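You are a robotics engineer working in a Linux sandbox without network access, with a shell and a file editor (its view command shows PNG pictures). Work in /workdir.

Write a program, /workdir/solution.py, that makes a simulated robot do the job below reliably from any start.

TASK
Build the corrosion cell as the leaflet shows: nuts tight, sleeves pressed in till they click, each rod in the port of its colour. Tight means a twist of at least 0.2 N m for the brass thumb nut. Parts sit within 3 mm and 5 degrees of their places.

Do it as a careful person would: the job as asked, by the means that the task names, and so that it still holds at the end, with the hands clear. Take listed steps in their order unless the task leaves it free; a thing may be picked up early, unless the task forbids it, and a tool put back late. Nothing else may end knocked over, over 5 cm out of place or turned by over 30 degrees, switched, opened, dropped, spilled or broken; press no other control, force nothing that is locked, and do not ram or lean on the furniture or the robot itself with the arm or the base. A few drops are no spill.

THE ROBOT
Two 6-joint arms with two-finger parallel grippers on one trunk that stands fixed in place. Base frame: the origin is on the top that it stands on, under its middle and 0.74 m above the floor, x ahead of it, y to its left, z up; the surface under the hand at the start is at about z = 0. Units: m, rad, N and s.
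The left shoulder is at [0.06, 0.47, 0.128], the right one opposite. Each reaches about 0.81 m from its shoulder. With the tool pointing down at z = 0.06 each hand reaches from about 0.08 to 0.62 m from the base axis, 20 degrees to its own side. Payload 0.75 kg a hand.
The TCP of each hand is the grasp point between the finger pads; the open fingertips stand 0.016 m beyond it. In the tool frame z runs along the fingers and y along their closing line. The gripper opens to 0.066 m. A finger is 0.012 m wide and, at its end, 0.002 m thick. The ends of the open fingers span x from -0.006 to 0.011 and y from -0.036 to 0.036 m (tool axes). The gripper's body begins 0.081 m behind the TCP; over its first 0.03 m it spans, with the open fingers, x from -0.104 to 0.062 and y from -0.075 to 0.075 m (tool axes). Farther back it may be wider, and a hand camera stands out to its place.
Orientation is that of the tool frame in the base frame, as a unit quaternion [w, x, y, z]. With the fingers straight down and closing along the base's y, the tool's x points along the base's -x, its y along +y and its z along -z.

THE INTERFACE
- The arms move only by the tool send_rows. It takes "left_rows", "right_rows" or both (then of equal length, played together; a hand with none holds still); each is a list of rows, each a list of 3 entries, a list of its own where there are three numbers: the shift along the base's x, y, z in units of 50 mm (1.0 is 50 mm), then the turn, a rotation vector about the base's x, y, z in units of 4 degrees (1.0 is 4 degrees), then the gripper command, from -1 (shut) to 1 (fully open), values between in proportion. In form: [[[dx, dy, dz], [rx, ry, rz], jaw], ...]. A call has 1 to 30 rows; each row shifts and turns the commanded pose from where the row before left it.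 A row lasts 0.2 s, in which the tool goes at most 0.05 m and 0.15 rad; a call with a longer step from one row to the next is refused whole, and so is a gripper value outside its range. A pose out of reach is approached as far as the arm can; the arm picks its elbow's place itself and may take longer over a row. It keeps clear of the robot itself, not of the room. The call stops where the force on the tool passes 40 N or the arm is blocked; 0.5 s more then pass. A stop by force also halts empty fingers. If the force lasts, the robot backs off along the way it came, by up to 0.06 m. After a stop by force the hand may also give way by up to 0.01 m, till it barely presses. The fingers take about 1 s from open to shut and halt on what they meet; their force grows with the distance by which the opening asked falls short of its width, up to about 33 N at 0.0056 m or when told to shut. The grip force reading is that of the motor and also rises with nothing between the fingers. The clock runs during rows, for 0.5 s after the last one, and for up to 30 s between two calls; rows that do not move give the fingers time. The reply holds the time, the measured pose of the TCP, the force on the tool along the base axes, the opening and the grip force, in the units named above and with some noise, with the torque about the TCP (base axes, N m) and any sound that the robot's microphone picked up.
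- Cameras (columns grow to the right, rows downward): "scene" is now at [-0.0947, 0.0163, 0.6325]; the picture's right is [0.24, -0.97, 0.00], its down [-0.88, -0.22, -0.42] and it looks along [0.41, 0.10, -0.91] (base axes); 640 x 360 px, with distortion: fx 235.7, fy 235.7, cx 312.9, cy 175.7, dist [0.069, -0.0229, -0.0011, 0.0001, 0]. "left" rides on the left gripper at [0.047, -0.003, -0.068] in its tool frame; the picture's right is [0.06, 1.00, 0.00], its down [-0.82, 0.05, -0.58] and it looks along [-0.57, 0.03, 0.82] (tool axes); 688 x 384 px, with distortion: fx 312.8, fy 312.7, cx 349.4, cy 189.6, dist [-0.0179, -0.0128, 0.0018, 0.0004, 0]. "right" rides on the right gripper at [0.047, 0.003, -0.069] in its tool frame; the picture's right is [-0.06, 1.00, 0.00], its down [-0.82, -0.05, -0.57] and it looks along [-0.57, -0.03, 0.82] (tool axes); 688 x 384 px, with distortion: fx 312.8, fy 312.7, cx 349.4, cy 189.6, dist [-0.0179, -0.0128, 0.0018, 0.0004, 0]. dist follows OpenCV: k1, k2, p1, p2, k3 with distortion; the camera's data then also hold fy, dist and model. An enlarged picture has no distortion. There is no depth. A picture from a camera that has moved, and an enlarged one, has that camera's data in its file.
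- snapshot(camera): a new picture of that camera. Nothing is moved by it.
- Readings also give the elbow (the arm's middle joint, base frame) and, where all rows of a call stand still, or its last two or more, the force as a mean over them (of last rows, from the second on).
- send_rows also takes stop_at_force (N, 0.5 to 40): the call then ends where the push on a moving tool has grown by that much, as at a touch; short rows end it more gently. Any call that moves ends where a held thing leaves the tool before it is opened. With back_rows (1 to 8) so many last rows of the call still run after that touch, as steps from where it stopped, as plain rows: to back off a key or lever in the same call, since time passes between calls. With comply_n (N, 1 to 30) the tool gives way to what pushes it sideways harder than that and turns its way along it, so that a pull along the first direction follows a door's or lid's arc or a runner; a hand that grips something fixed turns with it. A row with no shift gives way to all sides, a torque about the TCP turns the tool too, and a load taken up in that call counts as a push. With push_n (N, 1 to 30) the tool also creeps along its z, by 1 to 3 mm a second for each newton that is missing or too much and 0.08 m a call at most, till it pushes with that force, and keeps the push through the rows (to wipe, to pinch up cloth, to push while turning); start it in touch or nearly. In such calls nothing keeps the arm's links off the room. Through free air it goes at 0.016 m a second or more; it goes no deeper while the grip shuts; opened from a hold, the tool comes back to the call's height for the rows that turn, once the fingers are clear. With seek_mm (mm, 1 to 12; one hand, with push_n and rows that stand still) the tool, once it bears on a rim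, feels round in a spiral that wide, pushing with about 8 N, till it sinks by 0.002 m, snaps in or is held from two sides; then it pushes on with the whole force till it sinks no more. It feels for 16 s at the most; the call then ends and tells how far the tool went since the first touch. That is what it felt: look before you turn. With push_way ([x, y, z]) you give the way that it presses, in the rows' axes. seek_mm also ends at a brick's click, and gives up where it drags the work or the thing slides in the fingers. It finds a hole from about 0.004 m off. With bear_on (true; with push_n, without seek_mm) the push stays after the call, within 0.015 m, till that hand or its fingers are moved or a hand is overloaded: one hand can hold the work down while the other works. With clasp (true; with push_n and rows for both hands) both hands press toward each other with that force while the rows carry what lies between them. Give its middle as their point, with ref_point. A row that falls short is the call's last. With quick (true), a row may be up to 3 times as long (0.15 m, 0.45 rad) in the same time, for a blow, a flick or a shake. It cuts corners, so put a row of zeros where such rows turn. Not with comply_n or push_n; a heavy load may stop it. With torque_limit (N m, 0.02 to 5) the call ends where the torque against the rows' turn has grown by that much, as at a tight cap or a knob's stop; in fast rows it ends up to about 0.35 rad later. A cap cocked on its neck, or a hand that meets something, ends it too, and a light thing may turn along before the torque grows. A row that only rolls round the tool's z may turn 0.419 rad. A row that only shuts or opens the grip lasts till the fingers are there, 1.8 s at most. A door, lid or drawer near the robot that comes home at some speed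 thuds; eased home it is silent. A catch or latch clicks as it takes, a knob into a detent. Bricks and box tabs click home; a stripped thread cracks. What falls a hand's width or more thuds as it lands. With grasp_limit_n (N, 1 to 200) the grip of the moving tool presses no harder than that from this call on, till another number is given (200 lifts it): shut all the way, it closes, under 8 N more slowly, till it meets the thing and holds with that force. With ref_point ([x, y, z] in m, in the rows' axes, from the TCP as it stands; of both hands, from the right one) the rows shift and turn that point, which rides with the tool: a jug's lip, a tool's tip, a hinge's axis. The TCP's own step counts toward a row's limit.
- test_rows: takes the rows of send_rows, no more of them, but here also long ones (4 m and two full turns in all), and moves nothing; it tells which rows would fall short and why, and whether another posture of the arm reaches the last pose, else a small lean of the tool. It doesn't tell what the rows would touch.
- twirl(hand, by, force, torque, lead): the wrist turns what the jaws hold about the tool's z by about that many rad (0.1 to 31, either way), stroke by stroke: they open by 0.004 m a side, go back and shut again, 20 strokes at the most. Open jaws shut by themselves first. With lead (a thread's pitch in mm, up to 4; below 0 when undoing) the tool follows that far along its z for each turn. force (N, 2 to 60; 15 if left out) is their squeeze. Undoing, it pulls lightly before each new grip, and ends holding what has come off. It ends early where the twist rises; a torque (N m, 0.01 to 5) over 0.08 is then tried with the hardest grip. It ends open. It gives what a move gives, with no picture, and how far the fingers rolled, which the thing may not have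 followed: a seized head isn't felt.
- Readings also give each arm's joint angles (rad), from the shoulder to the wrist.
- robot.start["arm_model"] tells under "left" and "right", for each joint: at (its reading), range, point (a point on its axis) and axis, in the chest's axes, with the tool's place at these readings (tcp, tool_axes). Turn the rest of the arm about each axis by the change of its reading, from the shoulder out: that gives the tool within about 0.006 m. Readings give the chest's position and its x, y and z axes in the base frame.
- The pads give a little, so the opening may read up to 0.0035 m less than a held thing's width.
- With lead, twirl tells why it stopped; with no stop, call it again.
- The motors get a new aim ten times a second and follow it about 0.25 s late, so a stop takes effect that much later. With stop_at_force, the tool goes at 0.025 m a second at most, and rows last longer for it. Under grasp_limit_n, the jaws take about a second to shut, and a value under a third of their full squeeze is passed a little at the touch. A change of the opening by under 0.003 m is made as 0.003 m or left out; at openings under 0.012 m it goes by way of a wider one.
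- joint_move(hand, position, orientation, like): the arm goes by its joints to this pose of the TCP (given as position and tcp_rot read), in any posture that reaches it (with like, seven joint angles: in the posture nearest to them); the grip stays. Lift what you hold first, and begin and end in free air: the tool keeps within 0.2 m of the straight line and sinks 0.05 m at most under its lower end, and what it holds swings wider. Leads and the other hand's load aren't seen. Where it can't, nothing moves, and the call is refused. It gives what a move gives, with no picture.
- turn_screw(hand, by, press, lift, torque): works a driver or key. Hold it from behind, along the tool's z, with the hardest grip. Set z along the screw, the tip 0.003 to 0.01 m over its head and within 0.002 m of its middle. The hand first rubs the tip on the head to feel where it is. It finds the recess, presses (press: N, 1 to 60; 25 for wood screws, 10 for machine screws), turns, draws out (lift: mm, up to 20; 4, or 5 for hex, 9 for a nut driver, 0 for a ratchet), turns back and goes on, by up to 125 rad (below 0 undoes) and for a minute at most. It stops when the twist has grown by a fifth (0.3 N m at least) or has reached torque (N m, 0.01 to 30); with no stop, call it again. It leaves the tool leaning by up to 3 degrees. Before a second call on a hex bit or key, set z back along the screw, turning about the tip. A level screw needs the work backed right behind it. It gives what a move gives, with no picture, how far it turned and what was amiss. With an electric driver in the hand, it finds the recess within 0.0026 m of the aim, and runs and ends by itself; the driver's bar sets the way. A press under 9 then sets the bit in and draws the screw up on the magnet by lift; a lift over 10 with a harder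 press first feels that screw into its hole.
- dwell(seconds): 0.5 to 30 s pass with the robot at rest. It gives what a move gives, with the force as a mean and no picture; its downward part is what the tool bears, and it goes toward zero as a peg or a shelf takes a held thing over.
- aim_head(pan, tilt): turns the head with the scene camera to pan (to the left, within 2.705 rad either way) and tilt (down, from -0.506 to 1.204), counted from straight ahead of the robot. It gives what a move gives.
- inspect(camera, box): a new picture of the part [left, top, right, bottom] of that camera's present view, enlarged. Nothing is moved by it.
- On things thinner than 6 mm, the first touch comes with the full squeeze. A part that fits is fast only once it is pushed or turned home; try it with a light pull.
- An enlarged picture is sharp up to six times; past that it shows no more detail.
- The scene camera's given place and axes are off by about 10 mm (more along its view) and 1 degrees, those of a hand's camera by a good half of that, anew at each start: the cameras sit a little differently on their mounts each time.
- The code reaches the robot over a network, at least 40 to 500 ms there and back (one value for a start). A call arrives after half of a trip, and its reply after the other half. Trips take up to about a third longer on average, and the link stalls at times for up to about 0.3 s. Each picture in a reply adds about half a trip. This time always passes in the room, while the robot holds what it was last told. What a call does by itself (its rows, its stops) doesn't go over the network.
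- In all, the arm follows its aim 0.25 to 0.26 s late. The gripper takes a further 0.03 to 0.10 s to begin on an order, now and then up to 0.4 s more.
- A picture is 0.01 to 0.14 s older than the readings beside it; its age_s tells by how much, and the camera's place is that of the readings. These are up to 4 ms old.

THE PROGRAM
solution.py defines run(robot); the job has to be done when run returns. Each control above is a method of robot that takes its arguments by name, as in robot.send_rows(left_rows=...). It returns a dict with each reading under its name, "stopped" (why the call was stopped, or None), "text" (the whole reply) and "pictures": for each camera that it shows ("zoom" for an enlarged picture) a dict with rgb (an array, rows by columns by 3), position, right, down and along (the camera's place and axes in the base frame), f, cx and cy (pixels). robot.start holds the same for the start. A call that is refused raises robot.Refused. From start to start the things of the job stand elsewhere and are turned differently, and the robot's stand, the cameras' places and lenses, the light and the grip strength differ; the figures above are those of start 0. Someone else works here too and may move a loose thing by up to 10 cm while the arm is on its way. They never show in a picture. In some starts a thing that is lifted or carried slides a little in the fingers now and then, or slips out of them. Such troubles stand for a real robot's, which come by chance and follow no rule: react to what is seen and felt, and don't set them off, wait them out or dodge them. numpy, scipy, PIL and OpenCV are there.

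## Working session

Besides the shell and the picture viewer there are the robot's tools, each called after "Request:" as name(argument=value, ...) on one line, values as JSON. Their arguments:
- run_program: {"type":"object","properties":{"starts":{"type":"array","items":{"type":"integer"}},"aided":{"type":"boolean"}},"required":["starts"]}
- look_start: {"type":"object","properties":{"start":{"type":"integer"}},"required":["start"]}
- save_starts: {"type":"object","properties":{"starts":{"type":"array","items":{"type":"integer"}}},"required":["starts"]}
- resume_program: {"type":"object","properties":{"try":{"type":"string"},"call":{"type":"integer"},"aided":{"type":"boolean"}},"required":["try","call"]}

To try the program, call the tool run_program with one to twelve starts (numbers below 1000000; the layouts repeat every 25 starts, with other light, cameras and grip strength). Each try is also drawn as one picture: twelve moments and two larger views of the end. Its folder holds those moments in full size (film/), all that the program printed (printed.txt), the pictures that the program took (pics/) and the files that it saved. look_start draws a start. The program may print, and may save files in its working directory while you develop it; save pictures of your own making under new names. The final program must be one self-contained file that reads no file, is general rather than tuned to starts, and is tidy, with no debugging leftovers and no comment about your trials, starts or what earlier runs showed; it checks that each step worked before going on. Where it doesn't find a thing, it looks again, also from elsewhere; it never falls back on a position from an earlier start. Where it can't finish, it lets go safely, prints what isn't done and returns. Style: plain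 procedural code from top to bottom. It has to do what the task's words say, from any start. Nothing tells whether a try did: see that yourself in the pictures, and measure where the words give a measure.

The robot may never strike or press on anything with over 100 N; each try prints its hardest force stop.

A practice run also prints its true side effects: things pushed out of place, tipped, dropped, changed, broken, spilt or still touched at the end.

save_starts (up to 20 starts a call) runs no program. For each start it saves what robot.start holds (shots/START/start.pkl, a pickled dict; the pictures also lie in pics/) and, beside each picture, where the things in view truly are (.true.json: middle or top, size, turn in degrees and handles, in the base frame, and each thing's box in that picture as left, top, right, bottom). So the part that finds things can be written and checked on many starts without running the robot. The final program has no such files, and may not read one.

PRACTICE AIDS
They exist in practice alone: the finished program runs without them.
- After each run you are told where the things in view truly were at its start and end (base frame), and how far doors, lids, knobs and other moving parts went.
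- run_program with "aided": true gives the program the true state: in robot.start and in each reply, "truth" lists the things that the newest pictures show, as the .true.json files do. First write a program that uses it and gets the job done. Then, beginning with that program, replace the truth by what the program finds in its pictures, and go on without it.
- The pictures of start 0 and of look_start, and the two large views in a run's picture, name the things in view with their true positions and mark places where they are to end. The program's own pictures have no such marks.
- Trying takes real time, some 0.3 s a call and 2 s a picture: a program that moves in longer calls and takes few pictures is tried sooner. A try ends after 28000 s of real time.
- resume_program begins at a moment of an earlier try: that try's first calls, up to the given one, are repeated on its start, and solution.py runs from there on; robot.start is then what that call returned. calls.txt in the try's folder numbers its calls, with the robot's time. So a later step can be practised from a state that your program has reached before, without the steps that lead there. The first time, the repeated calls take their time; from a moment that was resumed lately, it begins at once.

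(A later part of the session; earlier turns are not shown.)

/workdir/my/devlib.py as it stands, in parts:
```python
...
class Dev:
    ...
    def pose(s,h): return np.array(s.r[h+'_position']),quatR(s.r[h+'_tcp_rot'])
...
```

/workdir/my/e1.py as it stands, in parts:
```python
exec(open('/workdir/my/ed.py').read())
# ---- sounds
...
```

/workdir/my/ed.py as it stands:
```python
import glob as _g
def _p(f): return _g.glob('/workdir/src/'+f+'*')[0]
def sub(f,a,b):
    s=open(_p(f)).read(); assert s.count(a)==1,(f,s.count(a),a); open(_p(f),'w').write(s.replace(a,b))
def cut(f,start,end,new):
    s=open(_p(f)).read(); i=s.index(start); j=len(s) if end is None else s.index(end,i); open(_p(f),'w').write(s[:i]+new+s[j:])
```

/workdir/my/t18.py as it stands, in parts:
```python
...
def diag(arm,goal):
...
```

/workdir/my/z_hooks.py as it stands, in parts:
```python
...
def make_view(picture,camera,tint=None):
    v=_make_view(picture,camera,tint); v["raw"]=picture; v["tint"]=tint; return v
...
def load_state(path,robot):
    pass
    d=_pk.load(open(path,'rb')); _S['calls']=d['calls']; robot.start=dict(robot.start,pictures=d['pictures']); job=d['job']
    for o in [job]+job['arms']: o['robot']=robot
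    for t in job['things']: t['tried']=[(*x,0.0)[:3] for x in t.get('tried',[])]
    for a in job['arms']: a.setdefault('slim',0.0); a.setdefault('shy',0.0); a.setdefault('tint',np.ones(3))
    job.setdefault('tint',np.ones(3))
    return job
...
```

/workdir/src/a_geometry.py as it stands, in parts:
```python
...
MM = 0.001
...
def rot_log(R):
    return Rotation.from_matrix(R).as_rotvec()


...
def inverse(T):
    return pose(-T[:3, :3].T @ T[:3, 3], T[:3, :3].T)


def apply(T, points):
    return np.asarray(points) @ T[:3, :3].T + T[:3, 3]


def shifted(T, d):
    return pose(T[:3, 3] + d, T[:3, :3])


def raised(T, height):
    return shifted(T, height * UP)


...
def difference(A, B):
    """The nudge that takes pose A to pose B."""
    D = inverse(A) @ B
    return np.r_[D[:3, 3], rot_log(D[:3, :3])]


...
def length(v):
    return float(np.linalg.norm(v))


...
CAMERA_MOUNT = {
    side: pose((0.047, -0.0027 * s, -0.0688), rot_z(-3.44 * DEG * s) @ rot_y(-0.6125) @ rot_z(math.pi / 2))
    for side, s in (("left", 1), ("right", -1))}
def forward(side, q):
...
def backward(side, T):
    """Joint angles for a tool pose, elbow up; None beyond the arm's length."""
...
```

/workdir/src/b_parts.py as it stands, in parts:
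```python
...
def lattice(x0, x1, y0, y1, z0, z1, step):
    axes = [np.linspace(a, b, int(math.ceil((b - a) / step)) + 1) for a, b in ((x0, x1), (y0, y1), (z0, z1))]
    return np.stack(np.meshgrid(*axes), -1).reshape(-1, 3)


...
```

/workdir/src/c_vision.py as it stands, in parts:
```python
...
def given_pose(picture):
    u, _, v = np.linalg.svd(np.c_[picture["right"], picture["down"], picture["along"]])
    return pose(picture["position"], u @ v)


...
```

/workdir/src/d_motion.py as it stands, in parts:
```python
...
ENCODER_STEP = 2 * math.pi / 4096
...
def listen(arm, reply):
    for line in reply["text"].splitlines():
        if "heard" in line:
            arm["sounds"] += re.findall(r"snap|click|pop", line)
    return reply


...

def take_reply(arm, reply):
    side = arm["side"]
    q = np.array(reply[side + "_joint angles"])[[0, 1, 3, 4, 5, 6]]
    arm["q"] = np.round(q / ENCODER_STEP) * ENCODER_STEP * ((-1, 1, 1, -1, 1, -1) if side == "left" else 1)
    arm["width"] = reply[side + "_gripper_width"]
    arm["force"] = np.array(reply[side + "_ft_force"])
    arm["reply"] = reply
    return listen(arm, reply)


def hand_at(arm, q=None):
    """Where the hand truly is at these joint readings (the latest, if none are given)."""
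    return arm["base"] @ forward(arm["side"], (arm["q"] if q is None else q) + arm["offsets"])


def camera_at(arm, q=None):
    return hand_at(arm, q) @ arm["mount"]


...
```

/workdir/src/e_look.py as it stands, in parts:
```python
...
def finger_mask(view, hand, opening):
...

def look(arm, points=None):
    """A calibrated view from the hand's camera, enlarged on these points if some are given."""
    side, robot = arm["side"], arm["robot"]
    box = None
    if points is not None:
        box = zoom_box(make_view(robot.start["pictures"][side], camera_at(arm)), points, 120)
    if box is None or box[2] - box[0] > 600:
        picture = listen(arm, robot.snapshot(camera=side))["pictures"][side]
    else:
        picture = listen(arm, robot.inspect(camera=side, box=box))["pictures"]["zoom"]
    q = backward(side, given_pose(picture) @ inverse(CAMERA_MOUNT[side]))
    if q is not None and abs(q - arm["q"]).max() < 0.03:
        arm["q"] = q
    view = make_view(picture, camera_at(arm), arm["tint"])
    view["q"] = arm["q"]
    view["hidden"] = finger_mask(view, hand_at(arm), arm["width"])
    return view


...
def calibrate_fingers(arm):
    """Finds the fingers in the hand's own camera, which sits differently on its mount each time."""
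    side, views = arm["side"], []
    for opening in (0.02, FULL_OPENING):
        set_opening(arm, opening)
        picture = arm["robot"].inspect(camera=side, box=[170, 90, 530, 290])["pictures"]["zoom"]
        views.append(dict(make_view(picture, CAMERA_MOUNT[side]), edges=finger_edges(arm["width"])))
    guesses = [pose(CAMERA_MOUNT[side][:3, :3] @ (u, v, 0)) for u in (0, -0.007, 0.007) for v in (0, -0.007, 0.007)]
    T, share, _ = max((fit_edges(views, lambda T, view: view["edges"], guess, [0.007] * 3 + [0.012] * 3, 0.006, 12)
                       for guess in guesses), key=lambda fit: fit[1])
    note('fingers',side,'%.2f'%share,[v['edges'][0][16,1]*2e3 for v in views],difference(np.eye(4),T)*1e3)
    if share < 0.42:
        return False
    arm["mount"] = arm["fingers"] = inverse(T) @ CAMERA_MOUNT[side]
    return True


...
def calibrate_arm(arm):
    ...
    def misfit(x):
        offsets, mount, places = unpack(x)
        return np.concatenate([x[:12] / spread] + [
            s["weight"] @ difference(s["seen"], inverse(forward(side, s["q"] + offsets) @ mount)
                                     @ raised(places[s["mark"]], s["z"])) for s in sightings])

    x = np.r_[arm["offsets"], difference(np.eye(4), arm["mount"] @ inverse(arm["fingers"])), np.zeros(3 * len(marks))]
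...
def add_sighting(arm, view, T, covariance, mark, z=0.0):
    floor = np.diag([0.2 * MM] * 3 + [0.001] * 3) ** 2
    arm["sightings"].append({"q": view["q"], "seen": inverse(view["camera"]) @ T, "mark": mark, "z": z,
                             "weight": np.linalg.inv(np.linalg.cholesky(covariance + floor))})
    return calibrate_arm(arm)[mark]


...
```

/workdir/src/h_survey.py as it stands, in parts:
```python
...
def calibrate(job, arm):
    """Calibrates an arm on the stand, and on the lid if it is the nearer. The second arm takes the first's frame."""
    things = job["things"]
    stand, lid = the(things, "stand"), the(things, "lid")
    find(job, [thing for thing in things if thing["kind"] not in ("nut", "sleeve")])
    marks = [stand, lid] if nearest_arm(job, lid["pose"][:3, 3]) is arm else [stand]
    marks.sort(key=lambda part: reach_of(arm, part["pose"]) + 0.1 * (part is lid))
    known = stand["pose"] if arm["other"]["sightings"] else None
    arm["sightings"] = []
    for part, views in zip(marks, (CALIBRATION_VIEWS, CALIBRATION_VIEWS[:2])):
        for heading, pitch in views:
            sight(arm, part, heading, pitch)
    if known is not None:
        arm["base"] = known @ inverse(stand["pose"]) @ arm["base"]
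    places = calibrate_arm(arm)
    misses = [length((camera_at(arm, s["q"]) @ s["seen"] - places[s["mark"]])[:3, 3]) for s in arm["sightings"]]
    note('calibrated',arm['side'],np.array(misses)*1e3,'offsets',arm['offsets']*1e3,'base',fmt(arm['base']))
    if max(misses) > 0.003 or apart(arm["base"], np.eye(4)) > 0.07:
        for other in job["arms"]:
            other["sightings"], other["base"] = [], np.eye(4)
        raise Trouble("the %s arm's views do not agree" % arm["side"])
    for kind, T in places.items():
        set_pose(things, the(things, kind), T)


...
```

```bash
cd /workdir && head -c 1500 runs/055_start228/calls.txt; cat > my/t81.py <<'E'
exec(open('/workdir/my/dev.py').read())
np.set_printoptions(precision=4)
for n in (0,3,12,100,101,37,228):
    s=pickle.load(open('shots/%d/start.pkl'%n,'rb')); print(n,s['chest position'],s['chest axes'])
    for side in ('right',):
        q=np.array(s[side+'_joint angles'])[[0,1,3,4,5,6]]; p=s['pictures'][side]
        q2=backward(side,given_pose(p)@inverse(CAMERA_MOUNT[side])); print('  ',q,(q2-q)*1e3,{k:v for k,v in p.items() if k in('f','fy','cx','cy','dist')})
E
python3 my/t81.py
```

```text
1 1.6 s send_rows
2 4.1 s send_rows
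3 4.9 s joint_move
4 6.6 s send_rows
5 7.8 s send_rows
6 9.9 s send_rows
7 10.7 s joint_move
8 12.3 s send_rows
9 13.6 s aim_head
10 13.7 s snapshot
11 13.9 s inspect
12 14.0 s inspect
13 14.2 s inspect
14 14.4 s inspect
15 14.5 s inspect
16 14.7 s inspect
17 14.9 s inspect
18 15.0 s inspect
19 15.2 s inspect
20 50.9 s send_rows
21 52.3 s send_rows
22 52.4 s inspect
23 53.9 s send_rows
24 54.0 s inspect
25 54.5 s snapshot
26 55.6 s inspect
27 60.1 s send_rows
28 60.3 s snapshot
29 61.3 s inspect
30 66.0 s send_rows
31 66.1 s snapshot
32 67.2 s inspect
33 72.8 s send_rows
34 72.9 s snapshot
35 74.1 s inspect
36 77.2 s send_rows
37 77.4 s snapshot
38 78.6 s inspect
39 79.6 s send_rows
40 81.6 s send_rows
41 87.7 s send_rows
42 87.8 s snapshot
43 88.0 s inspect
44 88.2 s inspect
45 88.3 s inspect
46 88.5 s inspect
47 88.7 s inspect
48 88.8 s inspect
49 89.0 s inspect
50 89.2 s inspect
51 89.4 s inspect
52 109.7 s send_rows
53 111.1 s send_rows
54 111.2 s inspect
55 112.7 s send_rows
56 112.9 s inspect
57 113.3 s snapshot
58 114.5 s inspect
59 119.0 s send_rows
60 119.2 s snapshot
61 120.3 s inspect
62 125.0 s send_rows
63 125.1 s snapshot
64 126.2 s inspect
65 131.9 s send_rows
66 132.0 s snapshot
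67 133.2 s inspect
68 136.4 s send_rows
69 136.6 s snapshot
70 137.7 s inspect
71 138.8 s send_rows
72 140.8 s send_rows
73 146.9 s send_rows
74 147.1 s snapshot
75 147.2 s inspect
76 147.4 s inspect
77 147.6 s inspect
78 147.7 s inspect
79 147.9 s i0 [0.0, 0.0, 0.1279] [[1.0, -0.0004, 0.0], [0.0004, 1.0, 0.0], [0.0, 0.0, 1.0]]
   [ 0.485 -0.325  1.484  0.     1.993  0.485] [ 5.2122  0.5853 -1.6011 -1.257   1.3347  3.8695] {'f': 312.8, 'cx': 349.4, 'cy': 189.6, 'fy': 312.7, 'dist': array([-0.0179, -0.0128,  0.0018,  0.0004,  0.    ])}
3 [-0.0003, 0.0001, 0.1279] [[1.0, 0.0, 0.0], [0.0, 1.0, 0.0], [0.0, 0.0, 1.0]]
   [ 0.353 -0.414  1.782 -0.002  1.785  0.351] [ 1.9325 -2.2071  2.2061 -1.5688 -0.5286  1.5454] {'f': 312.8, 'cx': 349.4, 'cy': 189.6, 'fy': 312.7, 'dist': array([-0.0179, -0.0128,  0.0018,  0.0004,  0.    ])}
12 [-0.0001, -0.0, 0.1279] [[1.0, -0.0004, 0.0], [0.0004, 1.0, 0.0], [0.0, 0.0, 1.0]]
   [ 0.218 -0.024  1.447  0.     1.731  0.216] [-2.3972 -2.6347  3.8061  0.6663 -3.1037 -0.5001] {'f': 312.8, 'cx': 349.4, 'cy': 189.6, 'fy': 312.7, 'dist': array([-0.0179, -0.0128,  0.0018,  0.0004,  0.    ])}
100 [0.0001, -0.0001, 0.1281] [[1.0, 0.0, 0.0], [0.0, 1.0, 0.0], [0.0, 0.0, 1.0]]
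   [ 0.511 -0.36   1.798  0.     1.714  0.51 ] [ 5.3669  1.9724 -0.8771 -2.2249  1.2504  6.187 ] {'f': 312.8, 'cx': 349.4, 'cy': 189.6, 'fy': 312.7, 'dist': array([-0.0179, -0.0128,  0.0018,  0.0004,  0.    ])}
101 [0.0, -0.0, 0.1279] [[1.0, 0.0, 0.0], [0.0, 1.0, 0.0], [0.0, 0.0, 1.0]]
   [ 0.157 -0.4    1.847 -0.002  1.705  0.155] [ 2.7286  3.7264 -3.1792  0.3154 -0.2845  1.6139] {'f': 312.8, 'cx': 349.4, 'cy': 189.6, 'fy': 312.7, 'dist': array([-0.0179, -0.0128,  0.0018,  0.0004,  0.    ])}
37 [0.0002, 0.0002, 0.128] [[1.0, -0.0004, 0.0], [0.0004, 1.0, 0.0], [0.0, 0.0, 1.0]]
   [ 0.058 -0.23   1.578 -0.002  1.805  0.058] [ -1.1214 -10.6887  17.8224   1.7488  -6.8508  -0.3895] {'f': 312.8, 'cx': 349.4, 'cy': 189.6, 'fy': 312.7, 'dist': array([-0.0179, -0.0128,  0.0018,  0.0004,  0.    ])}
228 [0.0001, 0.0001, 0.128] [[1.0, -0.0004, 0.0], [0.0004, 1.0, 0.0], [0.0, 0.0, 1.0]]
   [ 0.218 -0.157  1.51  -0.002  1.803  0.216] [ -4.3626   5.8641   9.6405  -1.5909 -14.3332  -3.8431] {'f': 312.8, 'cx': 349.4, 'cy': 189.6, 'fy': 312.7, 'dist': array([-0.0179, -0.0128,  0.0018,  0.0004,  0.    ])}
```

```bash
cd /workdir && cat > my/t82.py <<'E'
exec(open('/workdir/my/dev.py').read())
np.set_printoptions(precision=1)
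rows=[]
for f in sorted(glob.glob('shots/*/start.pkl'),key=lambda f:int(f.split('/')[1])):
    s=pickle.load(open(f,'rb')); n=int(f.split('/')[1])
    for side in ('right','left'):
        q=np.array(s[side+'_joint angles'])[[0,1,3,4,5,6]]*((-1,1,1,-1,1,-1) if side=='left' else 1); p=s['pictures'][side]
        F=forward(side,q); G=given_pose(p)@inverse(CAMERA_MOUNT[side]); tcp=np.array(s[side+'_position'])
        rows.append(np.r_[n,side=='left',(G-F)[:3,3]*1e3,rot_log(G[:3,:3]@F[:3,:3].T)*1e3,(tcp-F[:3,3])*1e3,(G[:3,3]-tcp)*1e3])
R=np.array(rows)
print('n side | pic-FK pos | rot | tcp-FK | pic-tcp')
for r in R:
    if r[0] in(0,1,2,3,37,228) or abs(r[2:5]).max()>3.5: print(r)
print(R[:,2:].std(0),R[:,2:].mean(0),len(R))
for run in ('055_start228','055_start37','055_start31'):
    print(run)
    for f in sorted(glob.glob('runs/%s/dbg/*_cal_stand.pkl'%run))[:5]:
        d=pickle.load(open(f,'rb')); q=d['q']; G=given_pose(d['pic'])@inverse(CAMERA_MOUNT['right']); F=forward('right',q)
        print(' on grid',abs(q/ENCODER_STEP-np.round(q/ENCODER_STEP)).max()<1e-6,(G-F)[:3,3]*1e3,rot_log(G[:3,:3]@F[:3,:3].T)*1e3,(backward('right',G)-q)*1e3)
s=pickle.load(open('shots/228/start.pkl','rb')); print(s['arm_model']['right'])
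E
python3 my/t82.py
```

```text
n side | pic-FK pos | rot | tcp-FK | pic-tcp
[ 0.   0.  -0.5  0.9  0.3 -1.2 -0.3  0.8 -0.2 -0.3  0.  -0.3  1.1  0.3]
[ 0.   1.   1.   0.1  1.1 -1.8 -2.4  3.8  0.4  0.   0.7  0.7  0.1  0.5]
[ 1.   0.   0.3 -0.9 -0.  -1.6 -2.1 -0.8  0.4 -0.2 -0.1 -0.1 -0.7  0.1]
[ 1.   1.  -0.4 -0.5  0.6 -1.8 -3.9 -0.7  0.3 -0.5  0.3 -0.7  0.1  0.3]
[ 2.   0.   0.6  0.2 -0.2  1.1 -0.3 -3.5 -0.1 -0.3  0.4  0.7  0.5 -0.6]
[ 2.   1.   0.3 -0.7 -0.3  0.5  0.8 -1.5  0.4 -0.3 -0.3 -0.1 -0.4 -0. ]
[ 3.   0.  -0.6 -0.1 -0.1 -1.3 -1.   0.1  0.2  0.2 -0.2 -0.7 -0.3  0.1]
[ 3.   1.  -0.2  0.   0.3 -0.8 -1.6  1.2 -0.  -0.3 -0.  -0.2  0.3  0.3]
[37.   0.  -2.9 -0.1 -2.2  1.7  0.4 -0.3 -0.3  0.3  0.  -2.5 -0.4 -2.2]
[37.   1.   3.2 -0.5 -4.3  1.5  0.7 -1.2  0.2 -0.  -0.1  3.  -0.5 -4.2]
[137.    0.    4.7  -1.2  -8.   -1.3   0.4  -0.9  -0.5  -0.3   0.    5.1  -1.   -8.1]
[228.    0.    2.8  -1.1  -4.6  -1.7   0.8  -0.8   0.   -0.1  -0.1   2.8  -0.9  -4.6]
[228.    1.    0.1  -0.3   0.4  -1.6  -0.   -1.1   0.4  -0.3   0.1  -0.3   0.    0.3]
[0.7 0.6 0.8 1.1 1.2 1.3 0.3 0.2 0.3 0.7 0.5 0.8] [ 0.  -0.1  0.1  0.  -0.9 -0.3  0.1 -0.1  0.  -0.  -0.   0.1] 244
055_start228
 on grid False [ 0. -0.  0.] [ 0. -0. -0.] [0. 0. 0. 0. 0. 0.]
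 on grid True [-3.1  1.  -3.6] [ 0.2  0.9 -0.8] [  6.1 -11.3  32.6   0.5 -21.3   6.3]
 on grid False [0. 0. 0.] [ 0.  0. -0.] [0. 0. 0. 0. 0. 0.]
 on grid True [ 1.9 -2.7 -4.9] [-2.2  0.2 -0.1] [ -5.  -28.3  68.   -0.9 -37.1  -7.9]
 on grid True [-0.3 -2.8 -4.9] [-3.1  2.7  0.8] [ -2.3 -10.9  32.3   2.3 -17.1  -4.7]
055_start37
 on grid True [-1.1 -3.5 -2.3] [ 0.5  0.2 -0.6] [ -2.2 -18.5  36.5   0.4 -18.3  -1.4]
 on grid False [-0. -0.  0.] [-0. -0.  0.] [0. 0. 0. 0. 0. 0.]
 on grid False [-0. -0.  0.] [-0. -0.  0.] [0. 0. 0. 0. 0. 0.]
 on grid False [-0.  0. -0.] [-0. -0. -0.] [0. 0. 0. 0. 0. 0.]
 on grid False [0. 0. 0.] [-0. -0. -0.] [0. 0. 0. 0. 0. 0.]
055_start31
 on grid False [ 0.  0. -0.] [-0.  0. -0.] [0. 0. 0. 0. 0. 0.]
 on grid False [-0.  0.  0.] [ 0. -0.  0.] [0. 0. 0. 0. 0. 0.]
 on grid False [ 0. -0. -0.] [-0.  0.  0.] [0. 0. 0. 0. 0. 0.]
 on grid False [0. 0. 0.] [ 0. -0. -0.] [0. 0. 0. 0. 0. 0.]
 on grid False [ 0. -0. -0.] [ 0.  0. -0.] [0. 0. 0. 0. 0. 0.]
{'at': [0.21817, -0.15656, 0.0, 1.50971, -0.00192, 1.80293, 0.21694], 'range': [[-3.05433, 3.05433], [-1.81514, 1.22173], [0.0, 0.0], [0.03491, 3.10669], [-3.05433, 3.05433], [-1.8326, 2.19911], [-3.05433, 3.05433]], 'point': [[0.06, -0.47, -0.048], [0.06, -0.47, 0.0], [0.06, -0.47, 0.0], [0.0718, -0.4674, 0.3057], [0.2624, -0.4251, 0.3488], [0.3577, -0.404, 0.3704], [0.3563, -0.4045, 0.2657]], 'axis': [[0.0, 0.0, 1.0], [-0.2165, 0.9763, 0.0], [0.0, 0.0, 0.0], [-0.2165, 0.9763, 0.0], [0.9533, 0.2114, 0.2158], [-0.2161, 0.9764, -0.0019], [-0.0139, -0.005, -0.9999]], 'slides': [False, False, False, False, False, False, False], 'tcp': [0.355, -0.405, 0.1707], 'tool_axes': [[-0.9999, -0.0001, 0.0131], [-0.0002, 1.0, -0.005], [-0.0131, -0.005, -0.9999]]}
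```

```bash
cd /workdir && cat > my/t83.py <<'E'
exec(open('/workdir/my/dev.py').read())
np.set_printoptions(precision=2)
rows=[]
for f in sorted(glob.glob('shots/*/start.pkl'),key=lambda f:int(f.split('/')[1])):
    s=pickle.load(open(f,'rb')); n=int(f.split('/')[1])
    for side in ('right','left'):
        q=np.round(np.array(s[side+'_joint angles'])[[0,1,3,4,5,6]]/ENCODER_STEP)*ENCODER_STEP*((-1,1,1,-1,1,-1) if side=='left' else 1); p=s['pictures'][side]
        M=inverse(forward(side,q))@given_pose(p); D=difference(CAMERA_MOUNT[side],M)*1e3
        rows.append(np.r_[n,side=='left',(M-CAMERA_MOUNT[side])[:3,3]*1e3,D[3:],p['f'],p['cx'],p['cy']])
R=np.array(rows); N=np.linalg.norm(R[:,2:5],axis=1)
print(np.sort(N)[-25:],np.median(N)); print(R[np.argsort(N)[-8:]])
for sd in (0,1):
    ok=(N<2)&(R[:,1]==sd); print(R[ok,2:].mean(0),R[ok,2:].std(0))
# how often did later looks fall back on the encoders, and by how much did they differ then?
import collections
for run in sorted(glob.glob('runs/04[69]_*')+glob.glob('runs/055_*')):
    n=0; out=[]
    for f in sorted(glob.glob(run+'/dbg/*.pkl'))[::2]:
        d=pickle.load(open(f,'rb'))
        if 'q' not in d: continue
        q=d['q']; n+=1
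        if abs(q/ENCODER_STEP-np.round(q/ENCODER_STEP)).max()<1e-6:
            side=min(('left','right'),key=lambda s:length((forward(s,q)@CAMERA_MOUNT[s]-d['camera'])[:3,3]))
            out.append((inverse(forward(side,q))@given_pose(d['pic'])-CAMERA_MOUNT[side])[:3,3]*1e3)
    if out: print(run,n,len(out),np.mean(out,0),np.std(out,0))
E
python3 my/t83.py; grep -n 'robot.start\|"q"\] =' src/*.py
```

```text
[1.26 1.26 1.26 1.26 1.26 1.27 1.29 1.31 1.32 1.33 1.35 1.36 1.36 1.39 1.52 1.95 2.4  2.62 2.68 3.01 3.17 3.46 5.37 5.51 9.64] 0.8661962436933949
[[177.     1.    -1.81   0.44   1.85  -1.49  -0.29  -0.1  312.8  349.4  189.6 ]
 [  4.     1.    -1.82   0.39   1.93   0.62  -0.61  -0.35 312.8  349.4  189.6 ]
 [136.     1.    -1.81   0.38   2.38  -0.71   1.84  -1.8  312.8  349.4  189.6 ]
 [129.     0.     2.98  -0.28   1.04  -3.39   0.14   2.61 312.8  349.4  189.6 ]
 [ 37.     0.     2.67  -0.36   2.16  -0.43   0.83   1.11 312.8  349.4  189.6 ]
 [228.     0.    -2.7   -0.96   4.54   1.19  -2.2   -0.97 312.8  349.4  189.6 ]
 [ 37.     1.    -3.5   -0.65   4.2    0.26   0.12   1.66 312.8  349.4  189.6 ]
 [137.     0.    -4.98  -1.32   8.14   0.43  -2.19   0.85 312.8  349.4  189.6 ]]
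[  0.22   0.02   0.03  -0.77  -0.56   0.59 312.8  349.4  189.6 ] [0.58 0.67 0.28 1.52 1.31 1.32 0.   0.   0.  ]
[ -0.01  -0.22  -0.32  -1.07   0.22  -0.08 312.8  349.4  189.6 ] [0.45 0.39 0.34 1.4  1.11 1.25 0.   0.   0.  ]
runs/046_start66 90 3 [ 1.56 -0.46  1.21] [0.41 0.38 0.51]
runs/049_start89 53 1 [ 0.52 -0.4   2.44] [0. 0. 0.]
runs/049_start91 90 2 [ 1.35 -0.81  0.96] [0.01 0.58 0.24]
runs/055_start228 10 10 [-3.23 -0.01  4.22] [0.44 0.74 0.7 ]
runs/055_start37 405 77 [ 2.99 -0.62  2.39] [1.56 0.32 0.57]
runs/055_start93 89 1 [-0.98 -0.59 -0.64] [0. 0. 0.]
src/d_motion.py:19:           "tint": tint_of(robot.start["pictures"][side])}
src/d_motion.py:20:    take_reply(arm, robot.start)
src/d_motion.py:40:    arm["q"] = np.round(q / ENCODER_STEP) * ENCODER_STEP * ((-1, 1, 1, -1, 1, -1) if side == "left" else 1)
src/e_look.py:31:        box = zoom_box(make_view(robot.start["pictures"][side], camera_at(arm)), points, 120)
src/e_look.py:38:        arm["q"] = q
src/e_look.py:40:    view["q"] = arm["q"]
src/z_main.py:62:            "tint": tint_of(robot.start["pictures"]["scene"])}
```

```bash
cd /workdir && cat > my/t84.py <<'E'
import re,glob,numpy as np
np.set_printoptions(precision=1,suppress=True,linewidth=200)
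R=[]
for f in sorted(glob.glob('runs/0[3-5]*/log.txt')):
    seen=set()
    for l in open(f):
        m=re.search(r'fingers (left|right) ([\d.]+) .*\] \[(.*)\]',l)
        if m and m[1] not in seen: seen.add(m[1]); R.append((f[5:-8],m[1],float(m[2]),np.array(m[3].split(),float)))
X=np.array([r[3] for r in R]); print(len(R),X.mean(0),X.std(0),X.min(0),X.max(0))
for r in sorted(R,key=lambda r:r[2])[:6]: print(r)
print()
for r in sorted(R,key=lambda r:-np.linalg.norm(r[3][:3]))[:22]: print(r)
E
python3 my/t84.py; grep -n "def fit_part" -A22 src/*.py | cut -c1-150; grep -n "add_sighting\|sightings" src/*.py my/mock.py | cut -c1-170
```

```text
71 [ 0.3  0.3  1.3  0.5  7.4 -0.8] [5.3 3.6 6.1 5.7 4.9 5.2] [-12.3 -10.3 -13.2 -12.2  -4.  -11.9] [12.7  7.7 14.4 16.9 20.6 10.8]
('049_start92', 'left', 0.63, array([-2.6,  5.4, -3.7, -2.3,  0.8,  2.5]))
('055_start230', 'left', 0.71, array([ 2. ,  2.2,  2.8,  1.8,  0.6, -9.2]))
('046_start77', 'left', 0.72, array([ 12.3,  -5.4, -13.2,   8.2,   8.1,  -1.5]))
('046_start66', 'left', 0.74, array([-2.2, -4.8, -7. , -1.6, 13.7, 10.3]))
('046_start78', 'right', 0.78, array([ 7.5, -4.6, -7.8,  5.7,  7.8, -4.4]))
('046_start77', 'right', 0.8, array([  4.9,   7.7,  -4.2, -10.2,   4.2,  -6.1]))

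('046_start77', 'left', 0.72, array([ 12.3,  -5.4, -13.2,   8.2,   8.1,  -1.5]))
('046_start65', 'right', 0.96, array([-0.7,  1.9, 14.4,  1.5, 10.3, -6.3]))
('055_start42', 'left', 0.89, array([-12.3,  -0.9,   7.5,  -5.4,   1.9,   2.9]))
('049_start89', 'left', 0.96, array([-3.6,  3.5, 13.4,  3. , 14.1, -0.7]))
('046_start66', 'right', 0.82, array([12.7, -3.8, -4.7, -2.1,  7.4, -6.7]))
('055_start228', 'right', 0.93, array([-5.2,  2.6, 12.7, -0.2,  4.3, -6.6]))
('055_start37', 'left', 0.95, array([-6.2,  0.1, 12.2,  1.4,  2. , -6.5]))
('055_start226', 'left', 0.93, array([-7.2,  0.6, 11.3,  4. , -4. , -0.2]))
('055_start225', 'right', 0.93, array([-5.4,  0.6, 12.2,  1.3, 16.8,  1.3]))
('049_start82', 'right', 0.94, array([ -1.9,  -0.1,  12. ,   0.2,   5.3, -11.9]))
('055_start31', 'left', 0.92, array([-0.9,  4.7, 11. ,  2.8, 10.1,  0.9]))
('049_start84', 'right', 0.8, array([  7.5,   4.7,  -7.9,  -1.2,   4.7, -11.7]))
('046_start78', 'right', 0.78, array([ 7.5, -4.6, -7.8,  5.7,  7.8, -4.4]))
('046_start75', 'right', 0.9, array([ -0.5, -10.3,   4.2,  -9.9,   2.2,   3.5]))
('049_start89', 'right', 0.92, array([ -6.1,   3.8,   8.5, -10.5,   5.1,   0.3]))
('055_start37', 'right', 0.94, array([  2.1,   2.6,  10.5, -12.2,  10.9,   1.8]))
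('046_start80', 'left', 0.8, array([ 6.9,  2.9, -8.2,  3.1,  6.5, -5.1]))
('046_start68', 'left', 0.85, array([-10.2,  -3. ,   2.9,  -2.7,   0.6,   5.9]))
('049_start85', 'left', 0.86, array([ 9.1,  5.7, -0.4,  5.2,  8.8,  3.3]))
('049_start87', 'right', 0.9, array([-7.6,  0.3,  6.9,  8.1,  6.7, -6.5]))
('049_start83', 'right', 0.81, array([ 6.5, -1.3, -7.7, -0. ,  4.7,  1.7]))
('046_start77', 'right', 0.8, array([  4.9,   7.7,  -4.2, -10.2,   4.2,  -6.1]))
src/f_find.py:108:def fit_part(view, kind, guess, radius, lean, others=()):
src/f_find.py-109-    """Fits a standing part within a radius of a guess, however it is turned. Returns pose, share and covariance."""
src/f_find.py-110-    model, keyed = MODELS[kind], kind in KEYED
src/f_find.py-111-    doubt = [0.004, 0.004, 0.3 * lean, lean, lean, 0.05 if keyed else 0]
src/f_find.py-112-    plain = dict(model, rims=model["rims"][:2], flanks=[]) if keyed else model
src/f_find.py-113-    fit = search_model(view, plain, guess, radius, doubt, others)[0]
src/f_find.py-114-    if not keyed:
src/f_find.py-115-        return fit
src/f_find.py-116-    fits = [fit_model([view], model, fit[0] @ upright(0, 0, 0, turn), doubt, 0.004, others)
src/f_find.py-117-            for turn in likely_turns(view, kind, fit[0])]
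src/f_find.py-118-    return max(fits, key=lambda fit: fit[1])
src/f_find.py-119-
src/f_find.py-120-
src/f_find.py-121-def find_parts(view, kind, count, things, foot=0.0):
src/f_find.py-122-    """Poses of up to so many parts of one kind that stand where nothing is known to be."""
src/f_find.py-123-    model, found = MODELS[kind], []
src/f_find.py-124-    taken = [(t["pose"], MODELS[t["kind"]]["radius"]) for t in things if t["kind"] in MODELS and t["pose"] is not None]
src/f_find.py-125-    for place in spots(view, kind, count + (14 if model["radius"] < 0.02 else 3), foot):
src/f_find.py-126-        guess = upright(*place, foot)
src/f_find.py-127-        others = screens(things, {"pose": guess})
src/f_find.py-128-        T, share, _ = fit_part(view, kind, guess, 0.006 + 0.25 * model["radius"], 0.025, others)
src/f_find.py-129-        note('  spot',kind,place*1e3,fmt(T),'%.2f'%share)
src/f_find.py-130-        middle = on_plane(view, project(view, apply(T, (0, 0, model["middle"]))), foot + model["middle"])[0]
src/d_motion.py:18:           "mount": CAMERA_MOUNT[side], "fingers": CAMERA_MOUNT[side], "sightings": [],
src/e_look.py:89:    """Fits the joints' offsets and the camera's mount to all sightings of large parts so far."""
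src/e_look.py:90:    side, sightings = arm["side"], arm["sightings"]
src/e_look.py:91:    marks = {s["mark"]: inverse(arm["base"]) @ camera_at(arm, s["q"]) @ s["seen"] for s in sightings}
src/e_look.py:103:                                     @ raised(places[s["mark"]], s["z"])) for s in sightings])
src/e_look.py:110:def add_sighting(arm, view, T, covariance, mark, z=0.0):
src/e_look.py:112:    arm["sightings"].append({"q": view["q"], "seen": inverse(view["camera"]) @ T, "mark": mark, "z": z,
src/h_survey.py:101:    if not arm["sightings"] and not calibrate_fingers(arm):
src/h_survey.py:111:    set_pose(arm["things"], part, add_sighting(arm, view, T, covariance, kind))
src/h_survey.py:121:    known = stand["pose"] if arm["other"]["sightings"] else None
src/h_survey.py:122:    arm["sightings"] = []
src/h_survey.py:129:    misses = [length((camera_at(arm, s["q"]) @ s["seen"] - places[s["mark"]])[:3, 3]) for s in arm["sightings"]]
src/h_survey.py:133:            other["sightings"], other["base"] = [], np.eye(4)
src/h_survey.py:190:        arm["sightings"], arm["base"] = [], np.eye(4)
```

```bash
cd /workdir && cat > my/e27.py <<'E'
exec(open('/workdir/my/ed.py').read())
sub('d_motion','''           "mount": CAMERA_MOUNT[side], "fingers": CAMERA_MOUNT[side], "sightings": [],
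''','''           "given": CAMERA_MOUNT[side], "fingers": CAMERA_MOUNT[side], "mount": CAMERA_MOUNT[side], "sightings": [],
''')
sub('d_motion','''def take_reply(arm, reply):
    side = arm["side"]
    q = np.array(reply[side + "_joint angles"])[[0, 1, 3, 4, 5, 6]]
    arm["q"] = np.round(q / ENCODER_STEP) * ENCODER_STEP * ((-1, 1, 1, -1, 1, -1) if side == "left" else 1)
    arm["width"] = reply[side + "_gripper_width"]
    arm["force"] = np.array(reply[side + "_ft_force"])
    arm["reply"] = reply
    return listen(arm, reply)
''','''def encoders(arm):
    """The angles of the arm's six joints as its last move left them."""
    q = np.array(arm["reply"][arm["side"] + "_joint angles"])[[0, 1, 3, 4, 5, 6]]
    return np.round(q / ENCODER_STEP) * ENCODER_STEP * ((-1, 1, 1, -1, 1, -1) if arm["side"] == "left" else 1)


def take_reply(arm, reply):
    arm["reply"] = reply
    arm["q"] = encoders(arm)
    arm["width"] = reply[arm["side"] + "_gripper_width"]
    arm["force"] = np.array(reply[arm["side"] + "_ft_force"])
    return listen(arm, reply)
''')
sub('e_look','''def look(arm, points=None):
    """A calibrated view from the hand's camera, enlarged on these points if some are given."""
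''','''def given_shift(arm, picture):
    """How far from its usual place on the hand a picture says that the camera sits."""
    side = arm["side"]
    return apply(inverse(forward(side, encoders(arm))), picture["position"]) - CAMERA_MOUNT[side][:3, 3]


def look(arm, points=None):
    """A calibrated view from the hand's camera, enlarged on these points if some are given.

    The pose that the picture gives for its camera tells the joints' angles more finely than their readings do.
    """
''')
sub('e_look','''    q = backward(side, given_pose(picture) @ inverse(CAMERA_MOUNT[side]))
    if q is not None and abs(q - arm["q"]).max() < 0.03:
        arm["q"] = q
    view = make_view(picture, camera_at(arm), arm["tint"])
    view["q"] = arm["q"]
    view["hidden"] = finger_mask(view, hand_at(arm), arm["width"])
    return view
''','''    q = backward(side, given_pose(picture) @ inverse(arm["given"]))
    if q is not None and abs(q - arm["q"]).max() < 0.03:
        arm["q"] = q
    view = make_view(picture, camera_at(arm), arm["tint"])
    hidden = finger_mask(view, hand_at(arm), arm["width"])
    return dict(view, hidden=hidden, q=arm["q"], given=given_pose(picture), shift=given_shift(arm, picture))
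''')
sub('e_look','''    guesses = [pose(CAMERA_MOUNT[side][:3, :3] @ (u, v, 0)) for u in (0, -0.007, 0.007) for v in (0, -0.007, 0.007)]
''','''    steps = lattice(-1, 1, -1, 1, -1, 1, 1) * (0.008, 0.008, 0.012)
    guesses = [pose(CAMERA_MOUNT[side][:3, :3] @ step) for step in steps]
''')
sub('e_look','''    side, sightings = arm["side"], arm["sightings"]
    marks =''','''    side, sightings = arm["side"], arm["sightings"]
    shift = np.mean([s["shift"] for s in sightings], axis=0)
    arm["given"] = shifted(CAMERA_MOUNT[side], shift if length(shift) > MM else 0)
    for s in sightings:
        q = backward(side, s["given"] @ inverse(arm["given"]))
        s["q"] = s["q"] if q is None else q
    marks =''')
sub('e_look','''            s["weight"] @ difference(s["seen"], inverse(forward(side, s["q"] + offsets) @ mount)
                                     @ raised(places[s["mark"]], s["z"])) for s in sightings])
''','''            s["weight"] @ difference(s["seen"], inverse(forward(side, s["q"] + offsets) @ mount) @ places[s["mark"]])
            for s in sightings])
''')
sub('e_look','''def add_sighting(arm, view, T, covariance, mark, z=0.0):
    floor = np.diag([0.2 * MM] * 3 + [0.001] * 3) ** 2
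    arm["sightings"].append({"q": view["q"], "seen": inverse(view["camera"]) @ T, "mark": mark, "z": z,
                             "weight": np.linalg.inv(np.linalg.cholesky(covariance + floor))})
''','''def add_sighting(arm, view, T, covariance, mark):
    floor = np.diag([0.2 * MM] * 3 + [0.001] * 3) ** 2
    arm["sightings"].append({"q": view["q"], "given": view["given"], "shift": view["shift"], "mark": mark,
                             "seen": inverse(view["camera"]) @ T,
                             "weight": np.linalg.inv(np.linalg.cholesky(covariance + floor))})
''')
sub('h_survey',''''offsets',arm['offsets']*1e3,''',''''given',np.mean([s['shift'] for s in arm['sightings']],0)*1e3,'offsets',arm['offsets']*1e3,''')
E
python3 my/e27.py; sed -i "s/a.setdefault('shy',0.0);/a.setdefault('given',CAMERA_MOUNT[a['side']]);/" my/z_hooks.py; grep -nE 'TROUBLE|STEP' runs/055_start37/log.txt | cut -c1-150 | sed -n 20,70p
```

```text
598:[701|1476|1994] STEP run_down [] 
617:[734|1556|2106] STEP run_down [] 
635:[767|1642|2244] STEP snug_down [] 
646:[788|1697|2309] STEP snug_down [] 
657:[807|1735|2351] STEP snug_down [] 
669:[830|1795|2433] STEP tighten [] 
679:[848|1831|2462] STEP tighten [] 
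691:[866|1864|2510] STEP tighten [] 
703:[885|1902|2562] STEP install_next ['sleeve'] 
740:[937|2014|2779] TROUBLE the sleeve does not enter its seat File "solution.py", line 1716, in enter
744:[946|2035|2804] STEP install_next ['sleeve'] 
782:[1001|2151|3019] TROUBLE the sleeve does not enter its seat File "solution.py", line 1716, in enter
786:[1011|2174|3047] STEP install_next ['sleeve'] 
836:[1086|2316|3289] TROUBLE the sleeve does not enter its seat File "solution.py", line 1716, in enter
840:[1095|2337|3311] STEP install_next ['sleeve'] 
877:[1148|2450|3519] TROUBLE the sleeve does not enter its seat File "solution.py", line 1716, in enter
881:[1158|2473|3548] STEP install_next ['sleeve'] 
905:[1189|2524|3626] STEP install_next ['sleeve'] 
937:[1233|2602|3746] TROUBLE the sleeve does not sit in its place File "solution.py", line 2019, in check_seated
938:[1236|2608|3749] STEP install_next ['sleeve'] 
1072:[1353|2866|4101] TROUBLE the sleeve does not sit in its place File "solution.py", line 2019, in check_seated
1073:[1356|2872|4105] STEP install_next ['sleeve'] 
1208:[1432|3053|4373] TROUBLE no hand can bring the sleeve to its place File "solution.py", line 2149, in install_next
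1209:[1434|3071|4380] STEP install_next ['sleeve'] 
1351:[1518|3253|4637] TROUBLE no hand can bring the sleeve to its place File "solution.py", line 2149, in install_next
1352:[1521|3270|4643] STEP install_next ['sleeve'] 
1491:[1599|3436|4884] TROUBLE no hand can bring the sleeve to its place File "solution.py", line 2149, in install_next
1492:[1601|3455|4890] STEP install_next ['sleeve'] 
1620:[1672|3613|5132] TROUBLE no hand can bring the sleeve to its place File "solution.py", line 2149, in install_next
1621:[1674|3638|5139] STEP install_next ['sleeve'] 
1749:[1744|3783|5363] TROUBLE no hand can bring the sleeve to its place File "solution.py", line 2149, in install_next
1750:[1746|3807|5370] STEP install_next ['sleeve'] 
1879:[1818|3970|5610] TROUBLE no hand can bring the sleeve to its place File "solution.py", line 2149, in install_next
1880:[1820|3988|5617] STEP install_next ['sleeve'] 
2004:[1889|4136|5844] TROUBLE no hand can bring the sleeve to its place File "solution.py", line 2149, in install_next
2005:[1891|4164|5853] STEP install_next ['sleeve'] 
2121:[1955|4293|6034] TROUBLE no hand can bring the sleeve to its place File "solution.py", line 2149, in install_next
2122:[1955|4293|6034] STEP clear_the_hands [] 
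```

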